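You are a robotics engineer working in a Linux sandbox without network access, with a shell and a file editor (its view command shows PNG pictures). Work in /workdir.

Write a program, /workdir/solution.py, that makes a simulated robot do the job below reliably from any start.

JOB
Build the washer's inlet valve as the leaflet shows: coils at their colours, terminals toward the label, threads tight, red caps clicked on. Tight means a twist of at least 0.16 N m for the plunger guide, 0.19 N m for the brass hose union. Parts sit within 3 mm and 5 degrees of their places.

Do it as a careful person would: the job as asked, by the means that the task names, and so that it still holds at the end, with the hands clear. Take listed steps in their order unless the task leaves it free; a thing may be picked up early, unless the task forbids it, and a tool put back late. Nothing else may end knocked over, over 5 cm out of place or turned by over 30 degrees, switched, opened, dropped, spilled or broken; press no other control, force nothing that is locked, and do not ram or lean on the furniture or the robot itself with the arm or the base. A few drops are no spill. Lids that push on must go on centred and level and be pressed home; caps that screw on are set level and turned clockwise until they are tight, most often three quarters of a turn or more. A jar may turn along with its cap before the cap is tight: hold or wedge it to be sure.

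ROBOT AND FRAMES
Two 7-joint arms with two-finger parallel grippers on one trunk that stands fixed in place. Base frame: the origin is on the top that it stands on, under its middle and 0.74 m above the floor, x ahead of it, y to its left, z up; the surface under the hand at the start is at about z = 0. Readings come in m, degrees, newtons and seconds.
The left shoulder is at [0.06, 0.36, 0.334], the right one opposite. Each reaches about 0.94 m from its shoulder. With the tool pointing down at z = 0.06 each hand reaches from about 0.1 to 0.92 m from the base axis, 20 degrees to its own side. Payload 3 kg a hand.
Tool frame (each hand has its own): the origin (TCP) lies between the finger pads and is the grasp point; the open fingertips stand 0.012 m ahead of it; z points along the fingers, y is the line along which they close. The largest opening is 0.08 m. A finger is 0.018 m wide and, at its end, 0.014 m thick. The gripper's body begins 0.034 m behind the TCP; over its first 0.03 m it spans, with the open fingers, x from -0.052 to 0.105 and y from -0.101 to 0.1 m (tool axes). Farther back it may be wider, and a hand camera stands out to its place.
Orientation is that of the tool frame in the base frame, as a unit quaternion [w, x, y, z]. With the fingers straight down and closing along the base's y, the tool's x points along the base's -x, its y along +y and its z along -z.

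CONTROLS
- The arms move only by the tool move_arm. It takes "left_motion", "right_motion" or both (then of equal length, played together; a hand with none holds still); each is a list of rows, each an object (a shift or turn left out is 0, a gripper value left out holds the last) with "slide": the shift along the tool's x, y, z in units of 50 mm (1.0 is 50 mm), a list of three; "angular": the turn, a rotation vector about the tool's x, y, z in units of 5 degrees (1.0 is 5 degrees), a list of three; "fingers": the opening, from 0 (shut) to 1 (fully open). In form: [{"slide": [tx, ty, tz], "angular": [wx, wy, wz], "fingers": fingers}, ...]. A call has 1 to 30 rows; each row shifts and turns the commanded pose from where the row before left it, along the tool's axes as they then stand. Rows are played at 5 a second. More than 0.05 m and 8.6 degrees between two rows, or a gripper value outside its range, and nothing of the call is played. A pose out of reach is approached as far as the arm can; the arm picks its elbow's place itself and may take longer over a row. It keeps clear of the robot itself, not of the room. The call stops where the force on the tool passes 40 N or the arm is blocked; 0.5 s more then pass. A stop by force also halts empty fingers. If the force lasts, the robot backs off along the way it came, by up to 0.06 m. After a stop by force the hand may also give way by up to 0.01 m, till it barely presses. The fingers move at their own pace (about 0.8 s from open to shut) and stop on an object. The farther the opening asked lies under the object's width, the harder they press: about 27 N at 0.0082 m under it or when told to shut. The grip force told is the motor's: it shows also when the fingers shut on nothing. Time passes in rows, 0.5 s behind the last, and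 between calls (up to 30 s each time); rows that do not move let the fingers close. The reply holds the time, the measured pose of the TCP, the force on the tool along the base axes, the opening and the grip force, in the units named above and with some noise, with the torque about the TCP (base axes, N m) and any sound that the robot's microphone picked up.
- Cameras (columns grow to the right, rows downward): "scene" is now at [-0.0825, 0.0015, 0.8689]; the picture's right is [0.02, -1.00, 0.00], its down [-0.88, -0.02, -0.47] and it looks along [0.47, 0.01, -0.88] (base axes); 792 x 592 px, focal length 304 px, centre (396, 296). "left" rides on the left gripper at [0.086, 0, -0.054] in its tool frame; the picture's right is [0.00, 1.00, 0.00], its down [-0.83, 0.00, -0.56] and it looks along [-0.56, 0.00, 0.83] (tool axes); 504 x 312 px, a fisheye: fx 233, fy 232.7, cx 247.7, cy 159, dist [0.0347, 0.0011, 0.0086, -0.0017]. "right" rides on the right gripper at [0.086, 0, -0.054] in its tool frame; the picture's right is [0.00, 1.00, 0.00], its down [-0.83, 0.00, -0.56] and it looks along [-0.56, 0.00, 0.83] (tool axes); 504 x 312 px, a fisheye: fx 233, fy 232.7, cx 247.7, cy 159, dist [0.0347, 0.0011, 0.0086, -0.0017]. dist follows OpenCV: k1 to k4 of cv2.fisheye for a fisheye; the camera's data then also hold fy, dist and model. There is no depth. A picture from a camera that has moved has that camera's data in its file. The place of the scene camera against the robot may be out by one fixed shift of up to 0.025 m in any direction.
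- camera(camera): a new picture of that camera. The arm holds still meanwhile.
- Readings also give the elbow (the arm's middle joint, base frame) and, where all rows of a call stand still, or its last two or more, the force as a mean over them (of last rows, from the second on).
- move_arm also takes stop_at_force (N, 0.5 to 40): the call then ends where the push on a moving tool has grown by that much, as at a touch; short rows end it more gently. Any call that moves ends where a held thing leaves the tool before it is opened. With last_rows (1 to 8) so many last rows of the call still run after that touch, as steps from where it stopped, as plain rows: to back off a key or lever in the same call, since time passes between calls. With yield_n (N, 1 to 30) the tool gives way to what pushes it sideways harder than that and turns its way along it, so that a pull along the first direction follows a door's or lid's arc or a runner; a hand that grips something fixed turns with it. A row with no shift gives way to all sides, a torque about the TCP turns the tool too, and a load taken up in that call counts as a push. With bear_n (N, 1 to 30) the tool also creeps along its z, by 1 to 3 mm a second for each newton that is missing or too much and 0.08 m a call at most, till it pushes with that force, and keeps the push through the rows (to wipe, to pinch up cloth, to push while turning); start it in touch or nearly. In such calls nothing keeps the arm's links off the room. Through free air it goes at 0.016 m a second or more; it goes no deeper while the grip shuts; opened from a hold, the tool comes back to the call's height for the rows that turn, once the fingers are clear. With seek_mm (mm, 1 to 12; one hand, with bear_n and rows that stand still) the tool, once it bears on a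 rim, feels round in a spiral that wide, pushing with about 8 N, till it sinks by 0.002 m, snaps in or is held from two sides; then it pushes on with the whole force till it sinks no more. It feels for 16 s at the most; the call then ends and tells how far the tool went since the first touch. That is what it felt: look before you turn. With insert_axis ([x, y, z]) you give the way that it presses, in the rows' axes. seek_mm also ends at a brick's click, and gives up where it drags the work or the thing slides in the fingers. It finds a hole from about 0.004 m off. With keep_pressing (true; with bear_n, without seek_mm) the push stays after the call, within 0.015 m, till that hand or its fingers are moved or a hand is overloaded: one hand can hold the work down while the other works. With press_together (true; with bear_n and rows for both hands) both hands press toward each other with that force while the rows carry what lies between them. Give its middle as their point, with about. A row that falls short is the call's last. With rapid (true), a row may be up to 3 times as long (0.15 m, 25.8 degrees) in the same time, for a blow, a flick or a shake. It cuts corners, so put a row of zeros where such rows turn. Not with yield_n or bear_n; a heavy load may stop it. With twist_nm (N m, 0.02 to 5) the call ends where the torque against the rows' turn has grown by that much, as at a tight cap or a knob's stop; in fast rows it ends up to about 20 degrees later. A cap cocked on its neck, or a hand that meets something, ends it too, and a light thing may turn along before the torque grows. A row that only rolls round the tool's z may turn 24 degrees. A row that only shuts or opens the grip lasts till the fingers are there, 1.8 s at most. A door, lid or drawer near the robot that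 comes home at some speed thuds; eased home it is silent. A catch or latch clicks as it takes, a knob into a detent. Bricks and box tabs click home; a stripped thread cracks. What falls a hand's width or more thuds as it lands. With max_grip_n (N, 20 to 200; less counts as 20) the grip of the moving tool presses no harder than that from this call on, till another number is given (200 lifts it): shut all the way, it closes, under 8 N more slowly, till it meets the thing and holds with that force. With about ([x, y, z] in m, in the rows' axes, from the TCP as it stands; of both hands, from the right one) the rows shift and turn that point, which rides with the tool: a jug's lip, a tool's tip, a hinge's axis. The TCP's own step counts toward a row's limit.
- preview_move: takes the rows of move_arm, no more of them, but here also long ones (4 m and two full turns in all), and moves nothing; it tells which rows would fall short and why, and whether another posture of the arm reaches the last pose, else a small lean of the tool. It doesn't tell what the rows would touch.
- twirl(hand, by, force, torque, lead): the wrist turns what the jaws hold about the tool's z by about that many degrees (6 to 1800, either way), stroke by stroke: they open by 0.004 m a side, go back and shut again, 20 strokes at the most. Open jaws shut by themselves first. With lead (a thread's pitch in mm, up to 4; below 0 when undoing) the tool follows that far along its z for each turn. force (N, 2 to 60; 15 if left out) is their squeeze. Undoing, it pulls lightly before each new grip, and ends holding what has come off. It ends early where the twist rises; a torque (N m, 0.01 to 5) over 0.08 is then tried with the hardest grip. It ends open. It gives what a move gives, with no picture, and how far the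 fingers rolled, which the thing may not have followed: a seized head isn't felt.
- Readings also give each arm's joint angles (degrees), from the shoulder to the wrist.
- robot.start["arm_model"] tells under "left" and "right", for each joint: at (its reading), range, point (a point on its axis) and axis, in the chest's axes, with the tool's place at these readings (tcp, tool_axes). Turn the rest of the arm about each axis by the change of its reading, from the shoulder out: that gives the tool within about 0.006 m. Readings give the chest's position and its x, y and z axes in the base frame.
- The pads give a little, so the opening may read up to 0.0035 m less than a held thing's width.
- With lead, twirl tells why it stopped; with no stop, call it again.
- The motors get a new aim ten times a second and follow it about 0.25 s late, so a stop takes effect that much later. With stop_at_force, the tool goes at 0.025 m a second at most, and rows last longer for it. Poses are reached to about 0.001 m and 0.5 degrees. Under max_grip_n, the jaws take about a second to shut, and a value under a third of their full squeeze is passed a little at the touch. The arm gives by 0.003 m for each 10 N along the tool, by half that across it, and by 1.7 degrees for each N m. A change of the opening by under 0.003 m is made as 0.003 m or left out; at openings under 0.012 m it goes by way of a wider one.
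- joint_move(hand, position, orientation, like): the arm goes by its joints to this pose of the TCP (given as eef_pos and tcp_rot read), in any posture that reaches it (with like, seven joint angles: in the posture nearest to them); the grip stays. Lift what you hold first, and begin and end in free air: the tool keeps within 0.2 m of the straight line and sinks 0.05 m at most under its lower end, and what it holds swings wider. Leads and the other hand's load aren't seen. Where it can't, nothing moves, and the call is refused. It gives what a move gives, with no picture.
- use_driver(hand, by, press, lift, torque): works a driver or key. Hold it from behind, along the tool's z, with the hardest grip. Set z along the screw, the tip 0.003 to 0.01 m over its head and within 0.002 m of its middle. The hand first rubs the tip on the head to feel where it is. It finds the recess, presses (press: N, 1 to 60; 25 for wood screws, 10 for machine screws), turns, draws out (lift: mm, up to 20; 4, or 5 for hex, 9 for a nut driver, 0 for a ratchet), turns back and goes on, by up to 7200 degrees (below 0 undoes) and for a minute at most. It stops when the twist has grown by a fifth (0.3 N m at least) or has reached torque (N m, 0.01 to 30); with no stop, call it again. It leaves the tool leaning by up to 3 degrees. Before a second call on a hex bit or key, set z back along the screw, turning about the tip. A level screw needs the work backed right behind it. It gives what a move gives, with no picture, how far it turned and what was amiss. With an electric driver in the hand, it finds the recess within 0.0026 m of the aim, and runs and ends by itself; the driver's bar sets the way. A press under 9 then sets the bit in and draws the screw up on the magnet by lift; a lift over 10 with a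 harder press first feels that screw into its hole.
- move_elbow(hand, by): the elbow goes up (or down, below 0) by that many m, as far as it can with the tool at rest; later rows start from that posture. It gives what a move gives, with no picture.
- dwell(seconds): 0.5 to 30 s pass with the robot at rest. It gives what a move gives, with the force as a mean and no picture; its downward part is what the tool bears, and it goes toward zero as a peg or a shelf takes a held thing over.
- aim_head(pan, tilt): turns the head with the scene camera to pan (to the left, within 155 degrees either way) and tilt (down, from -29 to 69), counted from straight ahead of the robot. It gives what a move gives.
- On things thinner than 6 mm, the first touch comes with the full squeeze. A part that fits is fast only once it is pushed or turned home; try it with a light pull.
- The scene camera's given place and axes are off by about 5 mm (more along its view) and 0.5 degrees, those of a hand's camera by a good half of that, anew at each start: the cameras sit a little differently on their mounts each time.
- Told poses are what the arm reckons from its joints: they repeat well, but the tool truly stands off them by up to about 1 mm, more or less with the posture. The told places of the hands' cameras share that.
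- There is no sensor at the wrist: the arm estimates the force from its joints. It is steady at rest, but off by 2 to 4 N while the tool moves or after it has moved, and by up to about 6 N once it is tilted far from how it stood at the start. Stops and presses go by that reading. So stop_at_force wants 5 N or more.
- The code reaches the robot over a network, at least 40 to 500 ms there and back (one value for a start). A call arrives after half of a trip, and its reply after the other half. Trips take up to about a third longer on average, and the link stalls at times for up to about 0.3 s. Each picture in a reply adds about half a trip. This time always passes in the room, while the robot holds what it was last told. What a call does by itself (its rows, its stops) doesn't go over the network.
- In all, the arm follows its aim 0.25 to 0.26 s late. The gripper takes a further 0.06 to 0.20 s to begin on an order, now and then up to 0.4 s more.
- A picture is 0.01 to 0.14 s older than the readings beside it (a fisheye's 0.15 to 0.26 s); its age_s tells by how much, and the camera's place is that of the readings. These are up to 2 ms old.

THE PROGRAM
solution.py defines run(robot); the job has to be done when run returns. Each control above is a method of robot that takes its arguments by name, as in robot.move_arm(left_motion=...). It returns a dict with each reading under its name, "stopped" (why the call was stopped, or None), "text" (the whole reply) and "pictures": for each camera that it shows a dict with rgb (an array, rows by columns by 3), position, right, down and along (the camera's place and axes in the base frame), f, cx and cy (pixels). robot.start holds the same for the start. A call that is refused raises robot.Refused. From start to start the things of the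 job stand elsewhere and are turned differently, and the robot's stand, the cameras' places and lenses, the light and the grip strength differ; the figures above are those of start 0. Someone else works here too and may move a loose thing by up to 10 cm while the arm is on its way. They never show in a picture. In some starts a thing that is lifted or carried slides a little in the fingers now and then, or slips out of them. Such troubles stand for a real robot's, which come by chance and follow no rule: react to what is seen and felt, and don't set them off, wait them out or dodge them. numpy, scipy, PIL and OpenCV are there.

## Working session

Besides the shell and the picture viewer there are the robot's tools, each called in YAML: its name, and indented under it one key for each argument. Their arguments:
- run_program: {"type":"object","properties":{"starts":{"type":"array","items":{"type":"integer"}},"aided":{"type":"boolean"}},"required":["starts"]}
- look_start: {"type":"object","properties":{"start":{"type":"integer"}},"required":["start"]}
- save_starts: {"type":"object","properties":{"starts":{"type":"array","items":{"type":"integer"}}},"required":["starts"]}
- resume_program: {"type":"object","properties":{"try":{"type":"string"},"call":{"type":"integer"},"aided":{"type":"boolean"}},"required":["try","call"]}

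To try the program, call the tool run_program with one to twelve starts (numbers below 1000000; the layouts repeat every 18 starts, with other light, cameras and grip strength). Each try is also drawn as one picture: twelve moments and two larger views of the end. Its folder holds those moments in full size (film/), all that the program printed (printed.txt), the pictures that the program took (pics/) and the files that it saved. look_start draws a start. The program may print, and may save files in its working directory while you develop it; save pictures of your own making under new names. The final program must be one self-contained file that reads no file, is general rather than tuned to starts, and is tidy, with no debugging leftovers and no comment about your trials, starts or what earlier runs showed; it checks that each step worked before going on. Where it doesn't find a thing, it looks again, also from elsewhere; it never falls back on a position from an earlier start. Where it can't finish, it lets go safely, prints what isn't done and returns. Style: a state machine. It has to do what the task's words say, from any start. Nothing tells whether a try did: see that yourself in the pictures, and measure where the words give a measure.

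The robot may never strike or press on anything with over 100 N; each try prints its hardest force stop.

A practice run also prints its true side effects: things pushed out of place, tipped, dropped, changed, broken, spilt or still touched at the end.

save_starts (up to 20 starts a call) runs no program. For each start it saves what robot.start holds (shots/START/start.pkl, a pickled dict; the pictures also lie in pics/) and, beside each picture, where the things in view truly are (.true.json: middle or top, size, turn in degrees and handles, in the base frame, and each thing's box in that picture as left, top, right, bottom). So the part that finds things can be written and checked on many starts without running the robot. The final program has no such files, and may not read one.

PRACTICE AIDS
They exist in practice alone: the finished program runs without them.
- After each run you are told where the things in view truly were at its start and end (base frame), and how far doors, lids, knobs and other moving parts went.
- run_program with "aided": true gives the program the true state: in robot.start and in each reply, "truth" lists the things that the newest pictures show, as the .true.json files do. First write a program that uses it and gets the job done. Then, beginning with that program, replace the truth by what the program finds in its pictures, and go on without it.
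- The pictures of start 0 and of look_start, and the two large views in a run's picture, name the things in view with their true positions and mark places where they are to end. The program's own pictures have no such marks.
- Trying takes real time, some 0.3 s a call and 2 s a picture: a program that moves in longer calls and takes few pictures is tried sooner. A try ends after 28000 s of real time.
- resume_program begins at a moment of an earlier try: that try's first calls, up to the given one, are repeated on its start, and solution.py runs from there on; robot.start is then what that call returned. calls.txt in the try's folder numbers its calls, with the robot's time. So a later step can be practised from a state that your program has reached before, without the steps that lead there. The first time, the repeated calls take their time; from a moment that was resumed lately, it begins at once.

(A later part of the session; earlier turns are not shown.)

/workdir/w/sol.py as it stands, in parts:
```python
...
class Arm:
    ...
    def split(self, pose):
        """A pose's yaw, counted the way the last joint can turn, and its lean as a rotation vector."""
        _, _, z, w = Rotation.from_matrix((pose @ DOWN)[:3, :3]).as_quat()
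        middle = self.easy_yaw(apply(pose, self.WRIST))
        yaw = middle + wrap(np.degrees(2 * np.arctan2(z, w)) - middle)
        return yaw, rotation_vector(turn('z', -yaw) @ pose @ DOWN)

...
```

View /workdir/w/a.png

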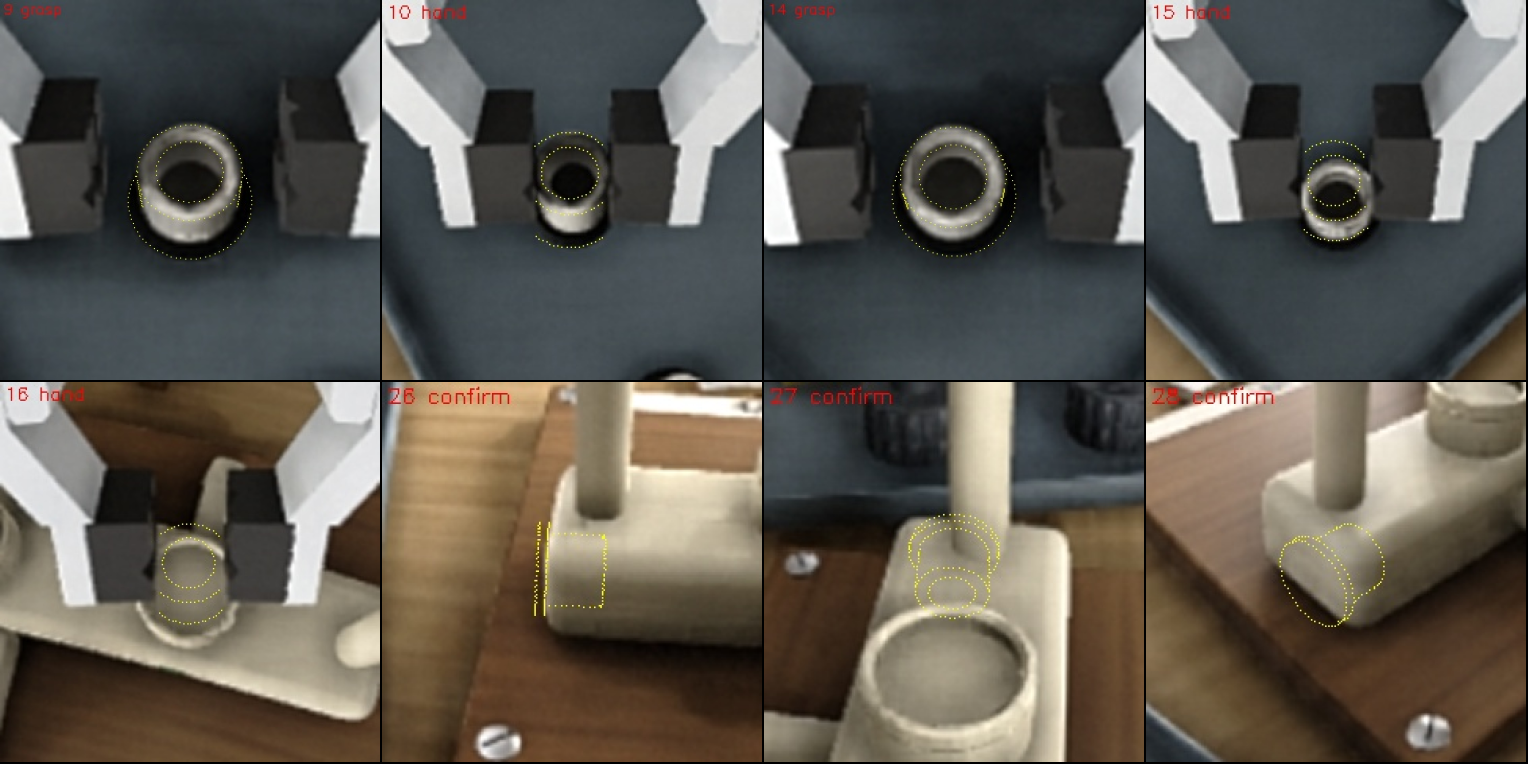

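```bash
cd /workdir; cat w/src/b_shape.py w/src/c_models.py w/src/e_room.py
```

```text
# ---------------------------------------------------------------- shapes

class Shape:
    """A rigid body made of cones and boxes, with the edges and paints that a camera sees of it."""

    def __init__(self, spacing=1.5):
        self.spacing = spacing
        self.cones, self.boxes, self.paints = [], [], []
        self.edges = np.zeros((0, 7))     # point, tangent, number of its curve
        self.skin = np.zeros((0, 4))      # point, number of its paint or -1

    def _edge(self, points, tangents):
        number = self.edges[-1, 6] + 1 if len(self.edges) else 0
        rows = np.column_stack([points, np.broadcast_to(tangents, points.shape), np.full(len(points), number)])
        self.edges = np.vstack([self.edges, rows])

    def patch(self, points, paint):
        if paint and paint not in self.paints:
            self.paints.append(paint)
        points = np.reshape(points, (-1, 3))
        number = self.paints.index(paint) if paint else -1
        self.skin = np.vstack([self.skin, np.column_stack([points, np.full(len(points), number)])])
        return self

    @staticmethod
    def circle(radius, z, at, spacing):
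        count = 4 * int(np.ceil(max(radius, 0.1) * np.pi / 2 / spacing))
        angle = (np.arange(count) + 0.5) * 2 * np.pi / count
        cos, sin = np.cos(angle), np.sin(angle)
        return (np.column_stack([at[0] + radius * cos, at[1] + radius * sin, np.full(count, z)]),
                np.column_stack([-sin, cos, 0 * cos]))

    def _between(self, low, high, spacing):
        count = max(1, int(round((high - low) / spacing)))
        return low + (np.arange(count) + 0.5) * (high - low) / count

    def ring(self, radius, z, at=(0, 0), paint=None):
        """A level circular edge, and the paint seen within it."""
        self._edge(*self.circle(radius, z, at, min(self.spacing, radius / 2.5)))
        if paint:
            self.patch(self.circle(radius / 2, z, at, radius / 3)[0], paint)
        return self

    def line(self, start, end):
        start, end = np.array(start, float), np.array(end, float)
        size = length(end - start)
        self._edge(start + np.outer(self._between(0, size, self.spacing), end - start) / size, (end - start) / size)
        return self

    def frame(self, x, y, z, corner=0):
        """A level rectangle of edges, without its rounded corners."""
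        for side in x:
            self.line((side, y[0] + corner, z), (side, y[1] - corner, z))
        for side in y:
            self.line((x[0] + corner, side, z), (x[1] - corner, side, z))
        return self

    def cone(self, radius, z, paint=None, at=(0, 0), rims=(0, 1)):
        """A solid of revolution between two heights; rims names the ends that show as edges."""
        radius = np.broadcast_to(radius, 2).astype(float)
        self.cones.append((*at, *radius, *z))
        for end in rims:
            self.ring(radius[end], z[end], at)
        for height in self._between(*z, 2.5 * self.spacing):
            self.patch(self.circle(np.interp(height, z, radius), height, at, 2.5 * self.spacing)[0], paint)
        for end in (0, 1):
            self.patch(self.circle(radius[end], z[end], at, 2.5 * self.spacing)[0], None)
        return self

    def box(self, x, y, z, paint=None, corner=0, edges='top'):
        """A solid box; edges is None, 'top' or 'all'."""
        spans = np.array([x, y, z], float)
        self.boxes.append(spans)
        if edges:
            self.frame(x, y, z[1], corner)
        if edges == 'all':
            self.frame(x, y, z[0], corner)
            for u, v in itertools.product(x, y):
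                self.line((u, v, z[0] + corner), (u, v, z[1] - corner))
        inner = [self._between(*span, 3 * self.spacing) for span in spans]
        for ends in itertools.product((False, True), repeat=3):
            if any(ends):
                grid = [span if end else steps for span, steps, end in zip(spans, inner, ends)]
                self.patch(list(itertools.product(*grid)), paint if sum(ends) == 1 else None)
        return self

    @property
    def middle(self):
        return (self.skin[:, :3].min(0) + self.skin[:, :3].max(0)) / 2

    def bare(self):
        """The shape without its paints, for a thing whose shine can't be relied on."""
        bare = copy.copy(self)
        bare.paints, bare.skin = [], self.skin * (1, 1, 1, 0) - (0, 0, 0, 1)
        return bare

    @property
    def height(self):
        return self.skin[:, 2].max()

    def outline(self, eye):
        """All edges that may show from eye, the cones' silhouettes among them."""
        rows = [self.edges]
        for number, (x, y, r0, r1, z0, z1) in enumerate(self.cones):
            slope = (r1 - r0) / (z1 - z0)
            away = np.hypot(eye[0] - x, eye[1] - y)
            share = (r0 + slope * (eye[2] - z0)) / max(away, 1e-6)
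            if abs(share) < 1 and z1 - z0 >= 3:
                z = self._between(z0 + 0.5, z1 - 0.5, self.spacing)
                radius = r0 + slope * (z - z0)
                for side in (-1, 1):
                    angle = np.arctan2(eye[1] - y, eye[0] - x) + side * np.arccos(share)
                    cos, sin = np.cos(angle), np.sin(angle)
                    row = np.empty((len(z), 7))
                    row[:, 0], row[:, 1], row[:, 2] = x + radius * cos, y + radius * sin, z
                    row[:, 3:] = slope * cos, slope * sin, 1, -1 - number
                    rows.append(row)
        return np.vstack(rows)

    def hides(self, points, eye, swell=-0.35):
        """Which points lie behind or in the shape, swollen by so much, as seen from eye."""
        ray = eye - points
        ray = np.where(np.abs(ray) < 1e-9, 1e-9, ray)
        hidden = np.zeros(len(points), bool)
        for spans in self.boxes:
            a, b = (spans[:, 0] - swell - points) / ray, (spans[:, 1] + swell - points) / ray
            hidden |= np.maximum(np.minimum(a, b).max(1), 0) < np.minimum(np.maximum(a, b).min(1), 1)
        level = np.sum(ray[:, :2] ** 2, axis=1)
        for x, y, r0, r1, z0, z1 in self.cones:
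            a, b = (z0 - swell - points[:, 2]) / ray[:, 2], (z1 + swell - points[:, 2]) / ray[:, 2]
            first, last = np.maximum(np.minimum(a, b), 0), np.minimum(np.maximum(a, b), 1)
            dx, dy = points[:, 0] - x, points[:, 1] - y
            t = np.clip(-(dx * ray[:, 0] + dy * ray[:, 1]) / level, first, last)
            radius = r0 + (r1 - r0) * (points[:, 2] + t * ray[:, 2] - z0) / (z1 - z0)
            hidden |= (first < last) & (np.hypot(dx + t * ray[:, 0], dy + t * ray[:, 1]) < radius + swell)
        return hidden


@dataclass(eq=False)
class Thing:
    shape: Shape
    pose: np.ndarray

    @property
    def middle(self):
        return apply(self.pose, self.shape.middle)

    def hides(self, points, eye, swell=0.5):
        back = inverse(self.pose)
        return self.shape.hides(apply(back, points), apply(back, eye), swell)

    @property
    def skin(self):
        return apply(self.pose, self.shape.skin[:, :3])

    def solids(self):
        """The corners of each of its boxes and cones."""
        solids = [list(itertools.product(*spans)) for spans in self.shape.boxes]
        solids += [np.vstack([Shape.circle(r0, z0, (x, y), 2)[0], Shape.circle(r1, z1, (x, y), 2)[0]])
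                   for x, y, r0, r1, z0, z1 in self.shape.cones]
        return [apply(self.pose, solid) for solid in solids]


# ---------------------------------------------------------------- the valve and its parts

SEAT_Y = (58.0, 0.0, -58.0)
POST_Y = (102.0, -102.0)
INLET_X = -62.0
TRAY_FLOOR, TRAY_RIM, REST_TOP = 4.0, 13.0, 14.0
PITCH, NUT = 2.0, 34.5
COLOURS = ('blue', 'yellow', 'green')


def disc(radius, z):
    return Shape.circle(radius, z, (0, 0), radius / 2)[0]


def valve_shape():
    """The valve's body on its board: the origin is on the bench under the middle seat, the label lies toward -x."""
    shape = Shape(2.0)
    shape.box((-97, 53), (-125, 125), (0, 11.5), 'dark', corner=5).frame((-97, 53), (-125, 125), 0, 5)
    shape.box((-94, -82.3), (-108.5, 108.5), (11, 12.3), 'light')
    shape.box((-18, 18), (-110, 110), (12, 37), 'light', edges=None)
    shape.box((-60, -18), (-12.5, 12.5), (12, 30), 'light', edges=None)
    shape.cone(13.5, (12, 52), 'light', (INLET_X, 0), rims=(1,)).ring(9.5, 52, (INLET_X, 0))
    for y in SEAT_Y:
        shape.cone(12.7, (37, 50), 'light', (0, y)).ring(11, 50, (0, y))
        shape.box((18, 44), (y - 6, y + 6), (19, 31), edges=None)
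    for y in POST_Y:
        shape.cone(5.6, (37, 89.5), 'light', (0, y)).cone(3.6, (89.5, 105), 'light', (0, y), rims=(1,))
    for x, y in itertools.product((-89.3, 45.2), (-117.4, 117.4)):
        shape.ring(4, 13, (x, y))
    return shape


def lettering_shape():
    """Lines that cover the valve's label."""
    shape = Shape(6.0)
    for x in np.arange(-95, -81, 0.8):
        shape.line((x, -109, 13), (x, 109, 13))
    return shape


def coil_shape(colour):
    """The origin is under the bore; the terminals point toward -x."""
    shape = Shape(1.5).box((-18, 18), (-18, 18), (0, 26), edges='all').ring(8.3, 26).patch(disc(14, 26), colour)
    shape.patch(list(itertools.product((18,), (-12, 0, 12), (8, 18))), colour)
    shape.patch(list(itertools.product((-6, 0, 6), (-18, 18), (10, 17))), 'dull')
    shape.box((-23, -18), (-11, 11), (6, 20), 'dark', edges=None)
    for y in (-5, 5):
        shape.box((-31, -23), (y - 0.5, y + 0.5), (11, 16), edges=None).patch([(x, y, 16) for x in (-26, -28, -30)], 'glint')
    return shape


def bar_shape():
    shape = Shape(2.0).box((-14.2, 14.2), (-112.2, 112.2), (0, 5))
    shape.patch(list(itertools.product((-11, 11), range(-105, 106, 10), (5,))), 'bright')
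    for y in SEAT_Y:
        shape.ring(8.3, 5, (0, y))
    for y in POST_Y:
        shape.ring(3.8, 5, (0, y))
    return shape


def tray_shape(x, y):
    """A tray that reaches so far from its middle."""
    shape = Shape(10.0).box((-x, x), (-y, y), (0, TRAY_FLOOR), edges=None)
    for side in (-1, 1):
        shape.box(sorted((side * x, side * (x - 8))), (-y, y), (0, TRAY_RIM), edges=None)
        shape.box((-x, x), sorted((side * y, side * (y - 8))), (0, TRAY_RIM), edges=None)
    return shape


@dataclass(eq=False)
class Kind:
    """How a kind of part looks, is held and goes on. Heights on the valve are those of its foot."""
    name: str
    shape: Shape
    least: float        # the lowest score that it is believed at
    width: float        # between the fingers
    tips: float         # the fingertips' height over its foot
    entry: float        # where it first meets the valve
    rest: float         # where it comes to rest
    home: float         # where it is when fastened
    sides: int = 0      # how many ways round the fingers can take it, 0 if it is round
    squeeze: float = 9  # how far under its width the fingers are told to shut
    deeper: float = 0   # how much farther down the fingertips go where they have the room

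    @property
    def twins(self):
        return [turn('z', 360 * side / max(self.sides, 1)) for side in range(max(self.sides, 1))]


@dataclass(eq=False)
class Part(Thing):
    kind: Kind

    @property
    def upright(self):
        return lean(self.pose) < 1


VALVE, LETTERING = valve_shape(), lettering_shape()
RESTS = Shape().box((-22, 22), (-88, -72), (0, REST_TOP)).box((-22, 22), (72, 88), (0, REST_TOP))
HOLDER = Shape().cone(8.5, (0, 10))

DIAPHRAGM = Kind('diaphragm', Shape(0.8).patch(disc(6.4, 14), 'bright').cone(10, (0, 2), rims=(1,))
                 .cone(7.75, (2, 14), rims=(1,)).ring(4.9, 14, paint='dark'), 0.25, 15.5, 6, 50, 46, 46, squeeze=3)
PLUNGER = Kind('plunger', Shape(0.8).cone(5, (0, 33.4), rims=(1,)).cone((5, 4.1), (33.4, 34.6), rims=(1,))
               .patch(disc(2.5, 34.6), 'bright'), 0.18, 10, 22, 60, 51, 51, deeper=8)
GUIDE = Kind('plunger guide', Shape(1.2).cone(7.85, (21, 57), 'grey').patch(disc(12.5, 21), 'grey')
             .cone(17, (0, 21), 'dark'), 0.16, 15.7, 37, 85, 49, 42, deeper=11)
COILS = {colour: Kind(f'{colour} coil', coil_shape(colour), 0.2, 36, 23, 99, 63, 63, sides=4) for colour in COLOURS}
BAR = Kind('clamp bar', bar_shape(), 0.2, 28.4, 1, 105, 89, 89, sides=2)
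CAP = Kind('red cap', Shape(0.8).cone(7.85, (0, 15), 'red').patch(disc(4, 15), 'red'), 0.2, 15.7, 4, 105, 94, 94)
LIMITER = Kind('flow limiter', Shape(0.8).cone(9.2, (0, 25), 'orange').ring(6.7, 25, paint='dark')
               .patch(disc(7.9, 25), 'orange'), 0.25, 18.3, 18.5, 52, 36, 36)
STRAINER = Kind('strainer', Shape(0.8).cone(6, (0, 6), rims=()).cone(9.2, (6, 7.5), rims=(1,))
                .cone((7.5, 6), (7.5, 21), 'grey', rims=(1,)).patch(disc(3.5, 21), 'bright'), 0.2, 14, 11, 61, 55, 55)
UNION = Kind('hose union', Shape(1.2).cone(17.4, (0, 19), 'brass').cone(13, (19, 39), 'brass', rims=(1,))
             .cone((13, 6.8), (39, 43), 'brass', rims=()).cone(6.7, (43, 56), 'brass', rims=(1,)).ring(4.2, 56),
             0.22, 26, 27, 76, 46, 41, deeper=4.5)


# How each kind looks from all sides, and the tilts at which it comes to rest when it falls.
FALLEN = {
    DIAPHRAGM: (Shape(1.2).cone(7.75, (2, 14), 'grey').cone(10, (0, 2)).ring(4.9, 14).patch(disc(6.4, 14), 'bright')
                .patch(disc(7, 0), 'dark'), (0, 20, 102, 180)),
    PLUNGER: (Shape(1.2).cone(5, (0, 34), 'grey'), (0, 90)),
    GUIDE: (Shape(1.8).cone(7.85, (21, 57), 'grey').cone(17, (0, 21), 'grey'), (0, 90, 105, 180)),
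    CAP: (Shape(1.2).cone(7.85, (0, 15), 'red').ring(3.8, 0).patch(disc(3.8, 15), 'plain'), (0, 90, 180)),
    LIMITER: (Shape(1.2).cone(9.2, (0, 25), 'orange').ring(6.7, 25).patch(disc(6.7, 0), 'plain'), (0, 60, 90, 180)),
    STRAINER: (Shape(1.2).cone((7.5, 6), (7.5, 21), 'grey').cone(9.2, (6, 7.5)).cone(6, (0, 6)), (0, 101, 180)),
    UNION: (UNION.shape, (0, 90, 103)),
    BAR: (BAR.shape, (0, 25)),
    **{coil: (coil.shape, (0, 90)) for coil in COILS.values()}}


def leaflet(colours):
    """The leaflet's steps, for the colours of the three seats. Each step is a list of parts at their places on the valve."""
    seats, inlet = [(0, y) for y in SEAT_Y], (INLET_X, 0)
    steps = [[(kind, seat) for seat in seats] for kind in (DIAPHRAGM, PLUNGER, GUIDE)]
    steps += [[(COILS[colour], seat) for colour, seat in zip(colours, seats)], [(BAR, (0, 0))], [(CAP, (0, y)) for y in POST_Y]]
    steps += [[(kind, inlet)] for kind in (LIMITER, STRAINER, UNION)]
    return [[Part(kind.shape, shift(*place, kind.home), kind) for kind, place in step] for step in steps]


# ---------------------------------------------------------------- room to move

DOWN = turn('y', 180)
LENS = np.array([86.0, 0.0, -54.0])
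GAZE = np.array([-0.46, 0.0, 0.88])      # toward the middle of what the hand's camera sees past the fingers
TALLEST = 270.0


def tool_pose(point, yaw=0.0, tilt=0.0):
    """The tool pointing down; a positive tilt swings the fingers toward the side of the hand's camera."""
    return shift(*point) @ turn('z', yaw) @ turn('y', tilt) @ DOWN


def viewpoint(target, distance, yaw, tilt):
    pose = tool_pose((0, 0, 0), yaw, tilt)
    return shift(*target - apply(pose, LENS + distance * GAZE)) @ pose


def fingers_shape(opening):
    shape = Shape(1.0)
    for side in (-1, 1):
        for inner, outer, z in ((0, 14.5, (3, 12)), (0, 17, (-5, 3)), (5, 21.5, (-14, -5)), (8, 27, (-34, -14))):
            shape.box((-9, 9), sorted(side * (opening / 2 + np.array([inner, outer]))), z, edges=None)
    return shape


def palm_shape():
    shape = Shape(2.0)
    for x, y, z in (((-20, 20), 102, (-60, -34)), ((-30, 30), 102, (-110, -60)), ((-52, -20), 18, (-90, -45)),
                    ((70, 105), 13, (-80, -46)), ((20, 80), 9, (-100, -66))):
        shape.box(x, (-y, y), z, edges=None)
    return shape.cone((64, 52), (-240, -110), rims=())


PALM = palm_shape().skin[:, :3]


@functools.lru_cache(maxsize=None)
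def finger_points(opening):
    return fingers_shape(opening).skin[:, :3]


class Relief:
    """The height of the ground and of the things on it, on a grid of 1 mm."""
    ORIGIN, SIZE = np.array([-20, -1050]), (800, 2100)
    GROWTH = np.ones((3, 3), np.uint8), cv2.getStructuringElement(cv2.MORPH_CROSS, (3, 3))

    def __init__(self, ground, things):
        self.grids, self.rooms = [(10 * np.broadcast_to(ground, self.SIZE)).astype(np.int16)], {}
        for corners in (solid for thing in things for solid in thing.solids()):
            cells = np.round((corners[:, :2] - self.ORIGIN)[:, ::-1] * 16).astype(np.int32)
            low = np.maximum(cells.min(0) // 16, 0)
            high = np.maximum(cells.max(0) // 16 + 2, 0)
            window = self.grids[0][low[1]:high[1], low[0]:high[0]]
            if window.size:
                raised = np.zeros(window.shape, np.int16)
                cv2.fillConvexPoly(raised, cv2.convexHull(cells - 16 * low), int(10 * corners[:, 2].max()), shift=4)
                np.maximum(window, raised, out=window)

    @classmethod
    def points(cls, step):
        """The middles of cells of that size, on the bench."""
        x, y = np.mgrid[:cls.SIZE[0]:step, :cls.SIZE[1]:step] + (step - 1) / 2
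        return np.dstack([x + cls.ORIGIN[0], y + cls.ORIGIN[1], 0 * x])

    def height(self, points, margin=0):
        """The greatest height within margin of each point."""
        while len(self.grids) <= margin:
            self.grids.append(cv2.dilate(self.grids[-1], self.GROWTH[len(self.grids) % 2]))
        cells = np.clip(np.round(points[..., :2] - self.ORIGIN).astype(int), 0, np.array(self.SIZE) - 1)
        return self.grids[margin][cells[..., 0], cells[..., 1]] / 10

    def gap(self, points, margin=0):
        """How far the points could sink before one of them touches."""
        return np.min(points[..., 2] - self.height(points, margin))

    def room(self, pose, opening):
        """From 0 where the hand would touch something to 6 where it has plenty of room."""
        key = (np.round(pose, 2).tobytes(), round(opening))
        if key not in self.rooms:
            palm, fingers = apply(pose, PALM), apply(pose, finger_points(round(opening)))
            self.rooms[key] = next((margin for margin in range(6) if self.gap(fingers, margin) < 0.3
                                    or self.gap(palm, 2 + 2 * margin) < 2 + margin), 6)
        return self.rooms[key]
```

```bash
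cd /workdir; cat w/src/d_view.py; grep -n -B8 -A6 'STOP ' runs/052_start35/log.txt | cut -c1-250
```

```text
# ---------------------------------------------------------------- seeing

def ramp(value, zero, one):
    return np.clip((value - zero) / (one - zero), 0, 1)


# The hue of each paint, its leeway, and the saturations between which it begins to count.
HUES = {'red': (-3, 16, 0.25, 0.5), 'orange': (-39, 14, 0.36, 0.55), 'brass': (-72, 11, 0.3, 0.48),
        'yellow': (-81, 12, 0.55, 0.85), 'green': (-148, 28, 0.12, 0.4), 'blue': (132, 28, 0.2, 0.45),
        'bench': (-60, 22, 0.04, 0.12), 'tray': (141, 35, 0.04, 0.1)}


class View:
    """A picture with its camera.

    mount is the camera's true pose in its told one, white is how it shows white; covers are things that block it."""

    def __init__(self, picture, mount=None, white=1.0, covers=()):
        axes = np.array([picture['right'], picture['down'], picture['along']], float).T
        self.told = shift(*np.array(picture['position']) * 1000)
        self.told[:3, :3] = Rotation.from_matrix(axes).as_matrix()
        self.remount(np.eye(4) if mount is None else mount)
        self.white, self.covers = white, list(covers)
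        self.focal = np.array([picture['f'], picture.get('fy', picture['f'])])
        self.centre = np.array([picture['cx'], picture['cy']])
        self.dist = np.array(picture['dist']) if picture.get('model') == 'fisheye' else None
        self.range = 1200 if self.dist is None else 200
        self.rgb = np.asarray(picture['rgb'])
        self.size = np.array(self.rgb.shape[1::-1])
        self._maps = {}

    def remount(self, mount):
        self.pose = self.told @ mount
        self.eye = self.pose[:3, 3]

    def rebalance(self, white):
        self.white, self._maps = white, {}

    def pixels(self, local):
        """Where points given in the camera's axes show."""
        off = np.hypot(local[..., 0], local[..., 1]) + 1e-9
        if self.dist is None:
            scale = 1 / np.maximum(local[..., 2], 1e-3)
        else:
            angle = np.arctan2(off, local[..., 2])
            scale = angle * (1 + angle ** 2 * np.polyval(self.dist[::-1], np.minimum(angle, 1.4) ** 2)) / off
        return local[..., :2] * scale[..., None] * self.focal + self.centre

    def project(self, points):
        return self.pixels((np.asarray(points, float) - self.eye) @ self.pose[:3, :3])

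    def shows(self, pixels, border=3):
        inside = np.all((pixels >= border) & (pixels <= self.size - 1 - border), axis=-1)
        return inside if self.dist is None else inside & (length(pixels - self.centre) < 1.15 * self.focal[0])

    def map(self, name):
        """A picture derived from this one: 'tone', 'grain' or the likeness to a paint."""
        if name not in self._maps:
            self._maps[name] = self._derive(name).astype(np.float32)
        return self._maps[name]

    def _derive(self, name):
        if name == 'rgb':
            return self.rgb
        if name == 'clear':
            mask = np.zeros(self.rgb.shape[:2], np.uint8)
            for corners in (solid for cover in self.covers for solid in cover.solids()):
                cv2.fillConvexPoly(mask, cv2.convexHull(np.round(self.project(corners)).astype(np.int32)), 1)
            return self.shows(np.dstack(np.indices(mask.shape)[::-1])) & (cv2.dilate(mask, np.ones((3, 3))) == 0)
        if name == 'tone':
            return np.log(cv2.GaussianBlur(self.rgb.astype(np.float32), (0, 0), 0.6) + 25)
        if name == 'grain':
            gx, gy = (cv2.Scharr(self.map('tone'), cv2.CV_32F, *order, scale=1 / 32) for order in ((1, 0), (0, 1)))
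            xx, yy, xy = (cv2.GaussianBlur((a * b).mean(2), (0, 0), 0.6) for a, b in ((gx, gx), (gy, gy), (gx, gy)))
            return np.dstack([xx - yy, 2 * xy]) / (xx + yy + 0.025 ** 2)[..., None]
        if name == 'plain':
            return ramp(length(self.map('grain')), 0.75, 0.35)
        if name == 'lighter':
            tone = self.map('tone').mean(2)
            return tone - cv2.GaussianBlur(tone, (0, 0), 15)
        if name == 'light':
            return ramp(self.map('lighter'), -0.1, 0.25)
        if name == 'dark':
            return ramp(self.map('lighter'), 0.1, -0.25)
        if name == 'glint':
            red = self.map('tone')[..., 0]
            return ramp(cv2.dilate(red - cv2.medianBlur(red, 5), np.ones((3, 3))), 0.04, 0.15)
        if name == 'chroma':
            logs = np.log(cv2.GaussianBlur(self.rgb.astype(np.float32), (0, 0), 0.9) / self.white + 10)
            return logs[..., ::2] - logs[..., 1:2]
        chroma = self.map('chroma')
        if name == 'grey':
            return ramp(length(chroma - (-0.03, 0.05)), 0.16, 0.07)
        if name == 'dull':
            return ramp(length(chroma), 0.45, 0.25)
        if name == 'bright':
            return self.map('grey') * self.map('light')
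        hue, leeway, pale, full = HUES[name]
        off = wrap(np.degrees(np.arctan2(chroma[..., 1], chroma[..., 0])) - hue)
        return ramp(np.abs(off), 1.6 * leeway, 0.6 * leeway) * ramp(length(chroma), pale, full)

    def discount(self, things):
        """Wipes out the edges of things that are known, so that they are not taken for those of another."""
        known = np.zeros(self.rgb.shape[:2], np.uint8)
        for thing in things:
            rows, pixels, normals = self.edges(thing, [other for other in things if other is not thing])
            reach = 0.6 * thing.shape.spacing * self.focal[0] / length(apply(thing.pose, rows[:, :3]) - self.eye)
            along = normals[:, ::-1] * (1, -1) * reach[:, None]
            strokes = np.stack([pixels - along, pixels + along], axis=1)[self.shows(pixels)]
            cv2.polylines(known, np.round(strokes).astype(np.int32), False, 1, 2)
        self.map('grain')[known > 0] = 0

    def ignore(self, points):
        """Takes the picture to be blocked where the points show."""
        pixels, blocked = self.project(points), np.zeros(self.rgb.shape[:2], np.uint8)
        blocked[tuple(np.round(pixels[self.shows(pixels, 0)]).astype(int).T[::-1])] = 1
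        self.map('clear')[cv2.dilate(blocked, np.ones((5, 5))) > 0] = 0

    def sample(self, name, pixels):
        count = pixels.size // 2
        table = np.zeros((count // 512 + 1, 512, 2), np.float32)
        table.reshape(-1, 2)[:count] = pixels.reshape(-1, 2)
        values = cv2.remap(self.map(name), table, None, cv2.INTER_LINEAR)
        return values.reshape(-1, *values.shape[2:])[:count].reshape(pixels.shape[:-1] + values.shape[2:])

    def visible(self, thing, rows, others=()):
        """The rows (points first) of a thing that show, with their pixels."""
        rows = rows[~thing.shape.hides(rows[:, :3], apply(inverse(thing.pose), self.eye))]
        for other in others:
            rows = rows[~other.hides(apply(thing.pose, rows[:, :3]), self.eye)]
        return rows, self.project(apply(thing.pose, rows[:, :3]))

    def edges(self, thing, others=()):
        """The visible edge rows of a thing, with their pixels and their normals in the picture."""
        rows, pixels = self.visible(thing, thing.shape.outline(apply(inverse(thing.pose), self.eye)), others)
        along = self.project(apply(thing.pose, rows[:, :3] + 0.1 * rows[:, 3:6])) - pixels
        return rows, pixels, along[:, ::-1] * (1, -1) / (length(along)[:, None] + 1e-9)

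    def match(self, thing, others=(), offsets=np.zeros((1, 2))):
        """How well a thing's edges and paints agree with the picture when moved by each offset in pixels.

        Gives the scores, from 0 to 1, and the share of the thing that the others and the covers leave in sight."""
        rows, pixels, normals = self.edges(thing, others)
        if len(rows) < 8:
            return np.zeros((2, len(offsets)))
        share = len(rows) / len(self.visible(thing, thing.shape.outline(apply(inverse(thing.pose), self.eye)))[0])

        def mean(name, at, factors=None):
            some = np.s_[::1 + len(at) // (40 if factors is None else 100)]
            spots = offsets[:, None] + at[some]
            values = self.sample(name, spots)
            values = values if factors is None else np.einsum('npk,pk->np', values, factors[some])
            clear = self.sample('clear', spots)
            return (values * clear).sum(1) / (clear.sum(1) + 1e-3), clear.mean(1)

        doubled = np.column_stack([normals[:, 0] ** 2 - normals[:, 1] ** 2, 2 * normals[:, 0] * normals[:, 1]])
        edge, clear = mean('grain', pixels, doubled)
        skin, spots = self.visible(thing, thing.shape.skin[thing.shape.skin[:, 3] >= 0], others)
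        paints = [mean(thing.shape.paints[int(number)], spots[skin[:, 3] == number]) for number in np.unique(skin[:, 3])]
        paint = np.prod([0.1 + 0.9 * (1 - (1 - value) * (seen > 0.1)) for value, seen in paints], axis=0)
        return np.maximum(edge, 0) * paint ** (1 / max(len(paints), 1)), share * clear

    def trace(self, thing, others, reach):
        """Pairs each edge point of a thing with the picture's edge within reach pixels across it.

        Gives the edge rows, the pixels found, the normals and a weight for each."""
        rows, pixels, normals = self.edges(thing, others)
        rows, pixels, normals = (array[self.shows(pixels)] for array in (rows, pixels, normals))
        if not len(rows):
            return rows, pixels, normals, np.zeros(0)
        steps = np.arange(-np.ceil(reach) - 1, np.ceil(reach) + 1.1, 0.5)
        across = pixels[:, None] + steps[:, None] * normals[:, None]
        along = 0.7 * normals[:, None, ::-1] * (1, -1)
        colour = sum(self.sample('rgb', across + side * along) for side in (-1, 0, 1)) / 3
        slope = length(colour[:, 2:] - colour[:, :-2])
        before, here, after = slope[:, :-2], slope[:, 1:-1], slope[:, 2:]
        offset = steps[2:-2] + 0.25 * np.clip((before - after) / np.minimum(before - 2 * here + after, -1e-6), -1, 1)
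        contrast = here / (colour.mean((1, 2))[:, None] + 25)
        merit = np.sqrt(contrast) * np.exp(-(offset / reach) ** 2) * (here >= before) * (here >= after)
        best = np.arange(len(rows)), merit.argmax(1)
        weight = (merit[best] > 0) * contrast[best] ** 2 / (contrast[best] ** 2 + 0.1 ** 2)
        return rows, pixels + offset[best][:, None] * normals, normals, weight


def fit(thing, views, spread, others=(), reaches=(3, 2, 1.2, 1.2), pivot=None, mount=None, seeds=None):
    """Moves a thing onto its edges in the views.

    spread tells how far it is likely to be off along and about the axes of pivot, or else of the base. With mount, the
    camera's mount is fitted too, and given back. seeds are the thing as each view alone shows it: the first edges are
    taken from them."""
    spread = np.concatenate([spread, [3, 3, 4, 0.4, 0.4, 0.4] if mount is not None else np.zeros(6)])
    free, step = np.flatnonzero(spread), np.zeros(12)
    start, pivot = thing.pose, shift(*thing.pose[:3, 3]) if pivot is None else pivot

    def place(step):
        thing.pose = pivot @ nudge(step[:6]) @ inverse(pivot) @ start
        if mount is not None:
            for view in views:
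                view.remount(mount @ nudge(step[6:]))

    def errors(step):
        place(step)
        return np.concatenate([np.sum((view.project(apply(thing.pose, rows[:, :3])) - found) * normals, axis=1)
                               for view, (rows, found, normals, _) in zip(views, traces)])

    for reach in reaches:
        traces = [view.trace(seed, [*others, *view.covers], 1.5 if seeds else reach)
                  for view, seed in zip(views, seeds or itertools.repeat(thing))]
        seeds = None
        weight = np.concatenate([trace[3] for trace in traces])
        error = errors(step)
        slopes = np.column_stack([(errors(step + 0.01 * np.eye(12)[k]) - error) / 0.01 for k in free])
        change = np.zeros(len(free))
        for _ in range(6):
            weighted = slopes.T * weight / (1 + ((error + slopes @ change) / (0.5 * reach)) ** 2)
            change = -np.linalg.solve(weighted @ slopes + np.diag(spread[free] ** -2.0),
                                      weighted @ error + step[free] / spread[free] ** 2)
        step[free] += change
        place(step)
    return None if mount is None else mount @ nudge(step[6:])


def grid(low, high, step):
    """Level points between two corners."""
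    return np.dstack(np.meshgrid(*(np.arange(a, b + step / 2, step) for a, b in zip(low, high)), 0.0)).reshape(-1, 3)


def scan(views, shape, turned, places, others=()):
    """Scores a shape that is turned so at each of the places. Near views count for more."""
    total, weights = np.zeros((2, len(places)))
    middle = apply(turned, shape.middle)
    painted = apply(turned, shape.skin[shape.skin[:, 3] == (0 if shape.paints else -1), :3])
    for view in views:
        pixels, distance = view.project(places + middle), length(places + middle - view.eye)
        seen = np.flatnonzero(view.shows(pixels, 6) & (distance < 2 * view.range))
        if not len(seen):
            continue
        probes = view.project(places[seen, None] + painted[np.linspace(0, len(painted) - 1, 6).astype(int)])
        likely = seen[view.sample(shape.paints[0], probes).max(1) > 0.2] if shape.paints else seen
        score, sight = np.zeros((2, len(places)))
        sight[seen] = view.sample('clear', probes).mean(1)
        cells = np.floor((pixels[likely] - pixels[seen].mean(0)) / 24 + 0.5) @ (1, 1000)
        for cell in np.unique(cells):
            group = likely[cells == cell]
            centre = places[group].mean(0)
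            score[group], sight[group] = view.match(Thing(shape, shift(*centre) @ turned), others,
                                                    pixels[group] - view.project(centre + middle))
        weight = sight ** 2 * (distance / view.range) ** -3
        total += weight * score
        weights += weight
    return total / (weights + 0.05)


def rate(views, thing, others=()):
    """How well the views show a thing where it is."""
    return scan(views, thing.shape, attitude(thing.pose), thing.pose[None, :3, 3], others)[0]


def rate_edges(views, thing, others=()):
    return rate(views, Thing(thing.shape.bare, thing.pose), others)


def fit_height(thing, views, rises, others=()):
    """Moves a thing up by that one of the rises at which it shows best, if it does so clearly."""
    moved = [Thing(thing.shape, shift(z=rise) @ thing.pose) for rise in (0, *rises)]
    scores = [rate(views, guess, others) + rate_edges(views, guess, others) for guess in moved]
    say('   rises', np.round(100 * np.array(scores)).astype(int)) if max(scores) > 1.15 * scores[0] else None  #DBG
    if max(scores) > 1.25 * scores[0] + 0.1:
        thing.pose = moved[np.argmax(scores)].pose


def is_gone(view, thing, others, reach, share):
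    """Whether more than that share of a thing should show, and it doesn't within reach pixels."""
    scores, sight = view.match(thing, others, grid((-reach, -reach), (reach, reach), 1)[:, :2])
    say('   neighbour', thing.kind.name, scores.max(), sight.min()) if sight.min() > share and scores.max() < 0.2 else None  #DBG
    return sight.min() > share and scores.max() < 0.11


def spot(views, shape, attitudes, places, count=1, others=(), twins=(np.eye(4),), spread=None):
    """The likeliest poses of a shape that stands at one of the places, as pairs of a score and a thing.

    twins are the turns of the shape that leave it looking nearly the same."""
    scores = np.array([scan(views, shape, turned, places, others) for turned in attitudes])
    found = []
    while len(found) < count and scores.size and scores.max() > 0:
        which, where = np.unravel_index(scores.argmax(), scores.shape)
        things = [Thing(shape, shift(*places[where]) @ attitudes[which] @ twin) for twin in twins]
        middle = things[0].middle
        near = [view for view in views if view.shows(view.project(middle)) and length(middle - view.eye) < 2 * view.range]
        for thing in things:
            fit(thing, near, spread or (1.5, 1.5, 0, 0, 0, 6 * (len(attitudes) > 1)), others, (2.5, 1.5, 1.2), shift(*middle))
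        found.append(max(((rate(near, thing, others), thing) for thing in things), key=lambda pair: pair[0]))
        scores[:, length(places - places[where]) < 12] = 0
    return sorted(found, key=lambda pair: -pair[0])
26-   touch 0.40 [-0.2 -0. ] [-2.5, -1.3, -2.2] True 
27-== [67] diaphragm t155 left cost 45 at [319.9 270.9   4. ] lean 0>0 yaw -30>-45 tilt 12>12 aside 0 to [364.  58.  46.] q3 46.00
28-   locate [(0.86, array([ 0.7, -0.1,  0. ,  0. ,  0. ,  0. ]))] []
29-   grasp 0.61 refit [-0.3  0.1  0.5  0.   0.   0. ] off [ 0.1  0.4  0.5 -0.1  0.1 -0.2]
30-   width 12.90 15.50 1.50
31-   in hand 0.44 0.37 [-0.   0.1 -0.   0.  -0.1  0. ] 12.90 1.70
32-   in hand 0.54 0.41 [ 0.1  0.  -0.2 -0.   0.3  0. ] 12.90 1.30
33-   valve [ 0.3  0.1  0.1  0.   0.  -0. ]
34:   STOP move_arm ['left_motion', 'stop_at_force'] stopped in row 11 (left hand): the force on the tool passed its limit at 40 N (the readings are from after the stop); the commanded pose is now the measured one [-1.2, 1.1, 3.8]
35-   touch -0.82 [0.8 0.5] [-1.2, 1.1, 3.8] True 
36-   check 0.76 0.76 [-0.2  0.1  0.7  0.   0.   0. ]
37-== [89] diaphragm t12 right cost 57 at [274.1 270.3   4. ] lean 0>0 yaw 15>30 tilt 12>12 aside 0 to [363.9  -0.   46. ] q3 -17.30
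38-   valve view 0.43 [363.9  -0. ]
39-   valve view 0.38 [362.9  -1. ]
40-   valve view 0.32 [364.9  -3.5]
```

```bash
cd /workdir; python3 - <<'E'
import glob,re
rows=[]
for f in sorted(glob.glob('runs/0[3-9]*/log.txt')):
    kind=None;L=open(f).read().split('\n')
    for i,l in enumerate(L):
        if l.startswith('=='): kind=l.split('] ')[1].split(' t')[0];hd=l
        if kind=='diaphragm' and l.startswith('   in hand'):
            t=l.split()
            try: F=float(t[-1]);w=float(t[-2])
            except: continue
            rows.append((F,w,f,l,next((x for x in L[i+1:i+6] if x.startswith(('!!','   check'))),'')))
        if kind=='diaphragm' and l.startswith('   width'):
            t=l.split()
            if float(t[1])<11.8: print('W',f,l, '|', L[i+1][:70], '|', L[i+2][:70])
print(len(rows))
for r in sorted(rows)[:26]: print(r[2][5:17],r[3][:80],'|',r[4][:60])
E
```

```text
W runs/030_start10/log.txt    width 11.50 3.20 |    in hand 0.31 [-0.1 -0.1 -0.2  0.  -0.7 -0. ] [ 0.2 -0.  -0.2] |    in hand 0.20 [-0.1  0.3 -0.1 -0.   1.5 -0. ] [-0.6 -0.2 -0.1]
W runs/030_start8/log.txt    width 11.20 2.90 |    in hand 0.34 [ 0.2 -0.3  0.  -0.  -0.6 -0. ] [ 0.2 -0.5 -0. ] |    in hand 0.23 [-0.2 -0.1 -0.2  0.  -0.6 -0. ] [ 0.  -0.1 -0.2]
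W runs/034_start15/log.txt    width 10.90 3.60 |    in hand 0.38 0.30 [ 0.2 -0.4  0.1 -0.  -0.9 -0. ] 10.90 |    in hand 0.38 0.30 [-0.2  0.4 -0.3  0.  -0.1  0. ] 10.90
W runs/034_start15/log.txt    width 11.20 3.40 |    in hand 0.48 0.33 [-0.2 -0.  -0.2 -0.  -0.2 -0. ] 11.20 |    in hand 0.50 0.29 [-0.  -0.2 -0.1  0.   0.3  0. ] 11.20
W runs/034_start8/log.txt    width 11.20 3.20 |    in hand 0.43 0.36 [ 0.5 -0.2  0.3  0.  -0.7  0. ] 11.20 |    in hand 0.40 0.31 [-0.1 -0.3 -0.  -0.   0.5 -0. ] 11.20
W runs/043_start24/log.txt    width 11.40 15.50 3.10 |    in hand 0.53 0.34 [-0.3  0.2 -0.4  0.   1.2  0. ] 11.40 3.30 |    in hand 0.32 0.15 [-0.1  0.4 -0.2  0.  -0.3 -0. ] 11.40 3.30
W runs/043_start25/log.txt    width 11.20 15.50 3.40 |    in hand 0.72 0.52 [-0.2 -0.  -0.3  0.  -1.5  0. ] 11.50 3.00 |    in hand 0.64 0.49 [-0.6 -0.3 -0.1 -0.   0.1 -0. ] 11.50 3.60
W runs/043_start27/log.txt    width 11.10 15.50 4.10 |    in hand 0.46 0.28 [ 0.2 -0.2 -0.  -0.  -0.9 -0. ] 11.10 3.80 |    rises [23 24 24 23 23 25 28 28 25 21 21 22 23 23 21 17 13]
W runs/050_start11/log.txt    width 11.10 15.50 3.50 |    in hand 0.48 0.31 [ 0.  -0.2 -0.3  0.   0.3 -0. ] 11.10 3.20 |    in hand 0.24 0.15 [-0.1 -0.  -0.3  0.   0.  -0. ] 11.10 3.90
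W runs/051_start33/log.txt    width 11.40 15.50 3.70 |    in hand 0.37 0.25 [ 0.  -0.3  0.  -0.  -0.3 -0. ] 11.40 3.10 |    rises [35  9  5  5  3  0  0  0  5 14 29 43 35 18 14 11  6]
W runs/051_start34/log.txt    width 11.00 15.50 2.80 |    rises [27 19 23 25 28 29 27 27 28 31 32 31 27 21 21 18 14] |    in hand 0.49 0.27 [ 0.1 -0.1 -0.1  0.   0.7 -0. ] 11.40 3.00
W runs/052_start35/log.txt    width 11.70 15.50 2.60 |    in hand 0.57 0.00 [ 0.4  0.1 -0.1 -0.  -0.9 -0. ] 11.70 2.80 |    rises [73 45 50 59 66 72 79 83 85 86 89 93 95 97 98 97 94]
W runs/052_start38/log.txt    width 10.20 15.50 6.00 |    rises [ 0  0  0  0  0  0  0  6 13 20 24 30 35 42 49 59 64] |    in hand 0.48 0.15 [ -0.2   0.2 -11.6   0.   -1.2   0. ] 11.90 0.00
W runs/052_start39/log.txt    width 11.50 15.50 2.50 |    in hand 0.53 0.40 [ 0.   0.  -0.1 -0.  -0.5  0. ] 11.50 2.80 |    rises [52 41 59 62 51 54 61 38 15  0  0  0  0  0]
134
052_start38/    in hand 0.16 0.00 [0.  0.1 0.1 0.  0.6 0. ] 11.90 0.00 | !! INSERT: the diaphragm is not in the fingers
052_start38/    in hand 0.48 0.15 [ -0.2   0.2 -11.6   0.   -1.2   0. ] 11.90 0.00 | !! INSERT: the diaphragm is not in the fingers
051_start29/    in hand 0.20 0.07 [-0.2 -0.2 -0.3  0.  -1.   0. ] 12.90 0.00 | !! GRASP: the diaphragm is not in the fingers
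051_start33/    in hand 0.00 0.00 [-0.2 -0.1 -0.1 -0.   0.5  0. ] 12.20 0.10 | !! INSERT: the diaphragm is not in the fingers
051_start33/    in hand 0.59 0.39 [ 0.1  0.2  0.1 -0.   0.4  0. ] 13.30 0.60 | !! INSERT: the diaphragm is not in the fingers
051_start32/    in hand 0.54 0.42 [ 0.3 -0.   0.1 -0.  -0.3 -0. ] 12.80 0.80 |    check 0.84 0.82 [-0.4  0.4 -2.   0.   0.   0. ]
050_start28/    in hand 0.40 0.27 [-0.2 -0.4 -7.1  0.   1.1  0. ] 12.40 0.90 |    check 0.75 0.75 [-0.4  0.2  0.2  0.   0.   0. ]
052_start39/    in hand 0.64 0.57 [-0.2  0.1 -1.9 -0.  -0.6  0. ] 12.70 1.00 |    check 0.78 0.77 [-0.5 -0.1 -0.3  0.   0.   0. ]
041_start21/    in hand 0.43 0.39 [-0.2  0.1  0.   0.  -0.7  0. ] 12.50 1.10 |    check 0.74 0.73 [-0.  -0.3 -0.4]
046_start0/l    in hand 0.52 0.38 [-0.5 -0.1 -0.7 -0.   0.3 -0. ] 12.60 1.10 | 
050_start11/    in hand 0.63 0.45 [-0.1  0.1 -0.3 -0.   0.2  0. ] 12.80 1.10 |    check 0.87 0.87 [ 0.6 -0.1  0.1  0.   0.   0. ]
051_start32/    in hand 0.53 0.42 [ 0.2  0.1 -0.   0.  -0.6 -0. ] 12.80 1.10 |    check 0.84 0.82 [-0.4  0.4 -2.   0.   0.   0. ]
052_start37/    in hand 0.57 0.48 [ 0.2 -0.1  0.1  0.  -0.5 -0. ] 13.00 1.10 |    check 0.87 0.87 [-0.7 -0.3 -0.5  0.   0.   0. ]
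050_start28/    in hand 0.62 0.35 [0.3 0.1 0.4 0.  0.8 0. ] 13.10 1.10 |    check 0.75 0.75 [-0.4  0.2  0.2  0.   0.   0. ]
041_start21/    in hand 0.72 0.60 [-0.1 -0.2  0.3  0.  -1.  -0. ] 12.50 1.20 |    check 0.74 0.73 [-0.  -0.3 -0.4]
052_start36/    in hand 0.48 0.26 [-0.   0.1  0.1 -0.  -0.1 -0. ] 12.50 1.20 |    check 0.81 0.80 [ 0.2 -0.4  0.5  0.   0.   0. ]
046_start0/l    in hand 0.61 0.38 [ 0.3 -0.   0.1 -0.   0.3 -0. ] 12.60 1.20 | 
052_start35/    in hand 0.51 0.38 [0.3 0.1 0.  0.  0.2 0. ] 12.60 1.20 |    check 0.84 0.84 [ 0.4 -0.6 -0.1  0.   0.   0. ]
051_start31/    in hand 0.56 0.44 [-0.2  0.1 -0.1  0.  -0.5 -0. ] 12.90 1.20 |    check 0.80 0.71 [0.6 0.4 0.  0.  0.  0. ]
041_start23/    in hand 0.40 0.32 [ 0.  -0.3 -0.  -0.  -0.2 -0. ] 13.00 1.20 |    check 0.85 0.75 [ 0.1  0.  -0.5]
041_start23/    in hand 0.44 0.35 [ 0.  -0.1  0.1 -0.  -0.2 -0. ] 13.00 1.20 |    check 0.85 0.75 [ 0.1  0.  -0.5]
051_start33/    in hand 0.55 0.37 [ 0.3  0.1  0.1 -0.   1.3 -0. ] 13.00 1.20 |    check 0.86 0.86 [0.2 0.1 0.1 0.  0.  0. ]
051_start31/    in hand 0.49 0.28 [ 0.3  0.  -3.9 -0.  -1.3  0. ] 12.20 1.30 |    check 0.83 0.83 [-0.   0.   0.2  0.   0.   0. ]
051_start29/    in hand 0.62 0.44 [-0.3  0.  -0.1  0.  -1.3  0. ] 12.50 1.30 |    check 0.75 0.74 [-0.4  0.2 -0.2  0.   0.   0. ]
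052_start36/    in hand 0.50 0.34 [-0.1  0.1 -0.3  0.  -0.   0. ] 12.50 1.30 |    check 0.81 0.80 [ 0.2 -0.4  0.5  0.   0.   0. ]
052_start38/    in hand 0.48 0.46 [-0.4 -0.1 -0.1 -0.  -0.6 -0. ] 12.60 1.30 |    check 0.80 0.80 [-0.1  0.1 -1.9  0.   0.   0. ]
```

```bash
cd /workdir; python3 - <<'E'
import glob,re
for f in sorted(glob.glob('runs/04[4-9]*/log.txt')+glob.glob('runs/05*/log.txt')):
    L=open(f).read().split('\n');out=[]
    for i,l in enumerate(L):
        if l.startswith('search'): kind=l.split(' [')[0][7:]
        if l.startswith('   confirm'):
            s=[(float(a),b) for a,b in re.findall(r'(\d\.\d\d)@(\[[^\]]*\]/\d+)',l)]
            if s and max(s)[0]>0.26:
                nxt=next((x for x in L[i+1:] if x.startswith(('search','=='))),'')
                out.append(f'{kind[:7]} {max(s)[0]:.2f}/{max(s)[1].split("/")[1]}{"+" if nxt.startswith("==") else "-"}')
    if out: print(f[5:17],' | '.join(out))
E
```

```text
046_start0/l diaphra 0.76/0+ | plunger 0.65/91-
046_start6/l red cap 0.40/92+ | red cap 0.42/176+ | red cap 0.38/88+ | red cap 0.47/88+ | red cap 0.46/178+ | red cap 0.43/96+ | red cap 0.39/92+ | plunger 0.49/103+ | plunger 0.45/104+ | plunger 0.44/105+ | plunger 0.31/0+
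046_start7/l plunger 0.61/91+ | flow li 0.49/87+ | flow li 0.46/91+ | flow li 0.67/0+
046_start9/l straine 0.38/172+ | straine 0.84/176+ | blue co 0.33/9+ | blue co 0.53/1+
048_start0/l plunger 0.58/89+ | plunger 0.51/89+ | plunger 0.30/94+ | plunger 0.41/88+
049_start13/ plunger 0.29/180+ | plunger 0.33/96+ | red cap 0.44/90+ | red cap 0.37/65+ | red cap 0.49/89+ | red cap 0.50/89+ | red cap 0.58/90+ | red cap 0.44/91+ | red cap 0.65/3+
049_start14/ plunger 0.47/105+ | plunger 0.32/0+ | clamp b 0.61/30+ | clamp b 0.64/29+
049_start17/ flow li 0.32/90+ | flow li 0.43/89+ | flow li 0.66/1+ | diaphra 0.81/3+
050_start11/ plunger 0.40/88+ | plunger 0.43/91+
050_start28/ plunger 0.65/0+ | red cap 0.43/90+
051_start29/ diaphra 0.83/0+
051_start30/ diaphra 0.82/2+
051_start31/ plunger 0.52/105+ | plunger 0.49/1+
051_start33/ diaphra 0.38/177+ | diaphra 0.48/104+ | diaphra 0.71/1+ | plunger 0.40/90+ | plunger 0.36/92- | plunger 0.32/86- | plunger 0.35/91- | plunger 0.27/105- | plunger 0.36/89- | plunger 0.35/89- | plunger 0.31/95- | plunger 0.41/2+
052_start37/ yellow  0.56/5+
052_start38/ diaphra 0.27/92- | diaphra 0.33/93-
052_start39/ yellow  0.67/0+
```

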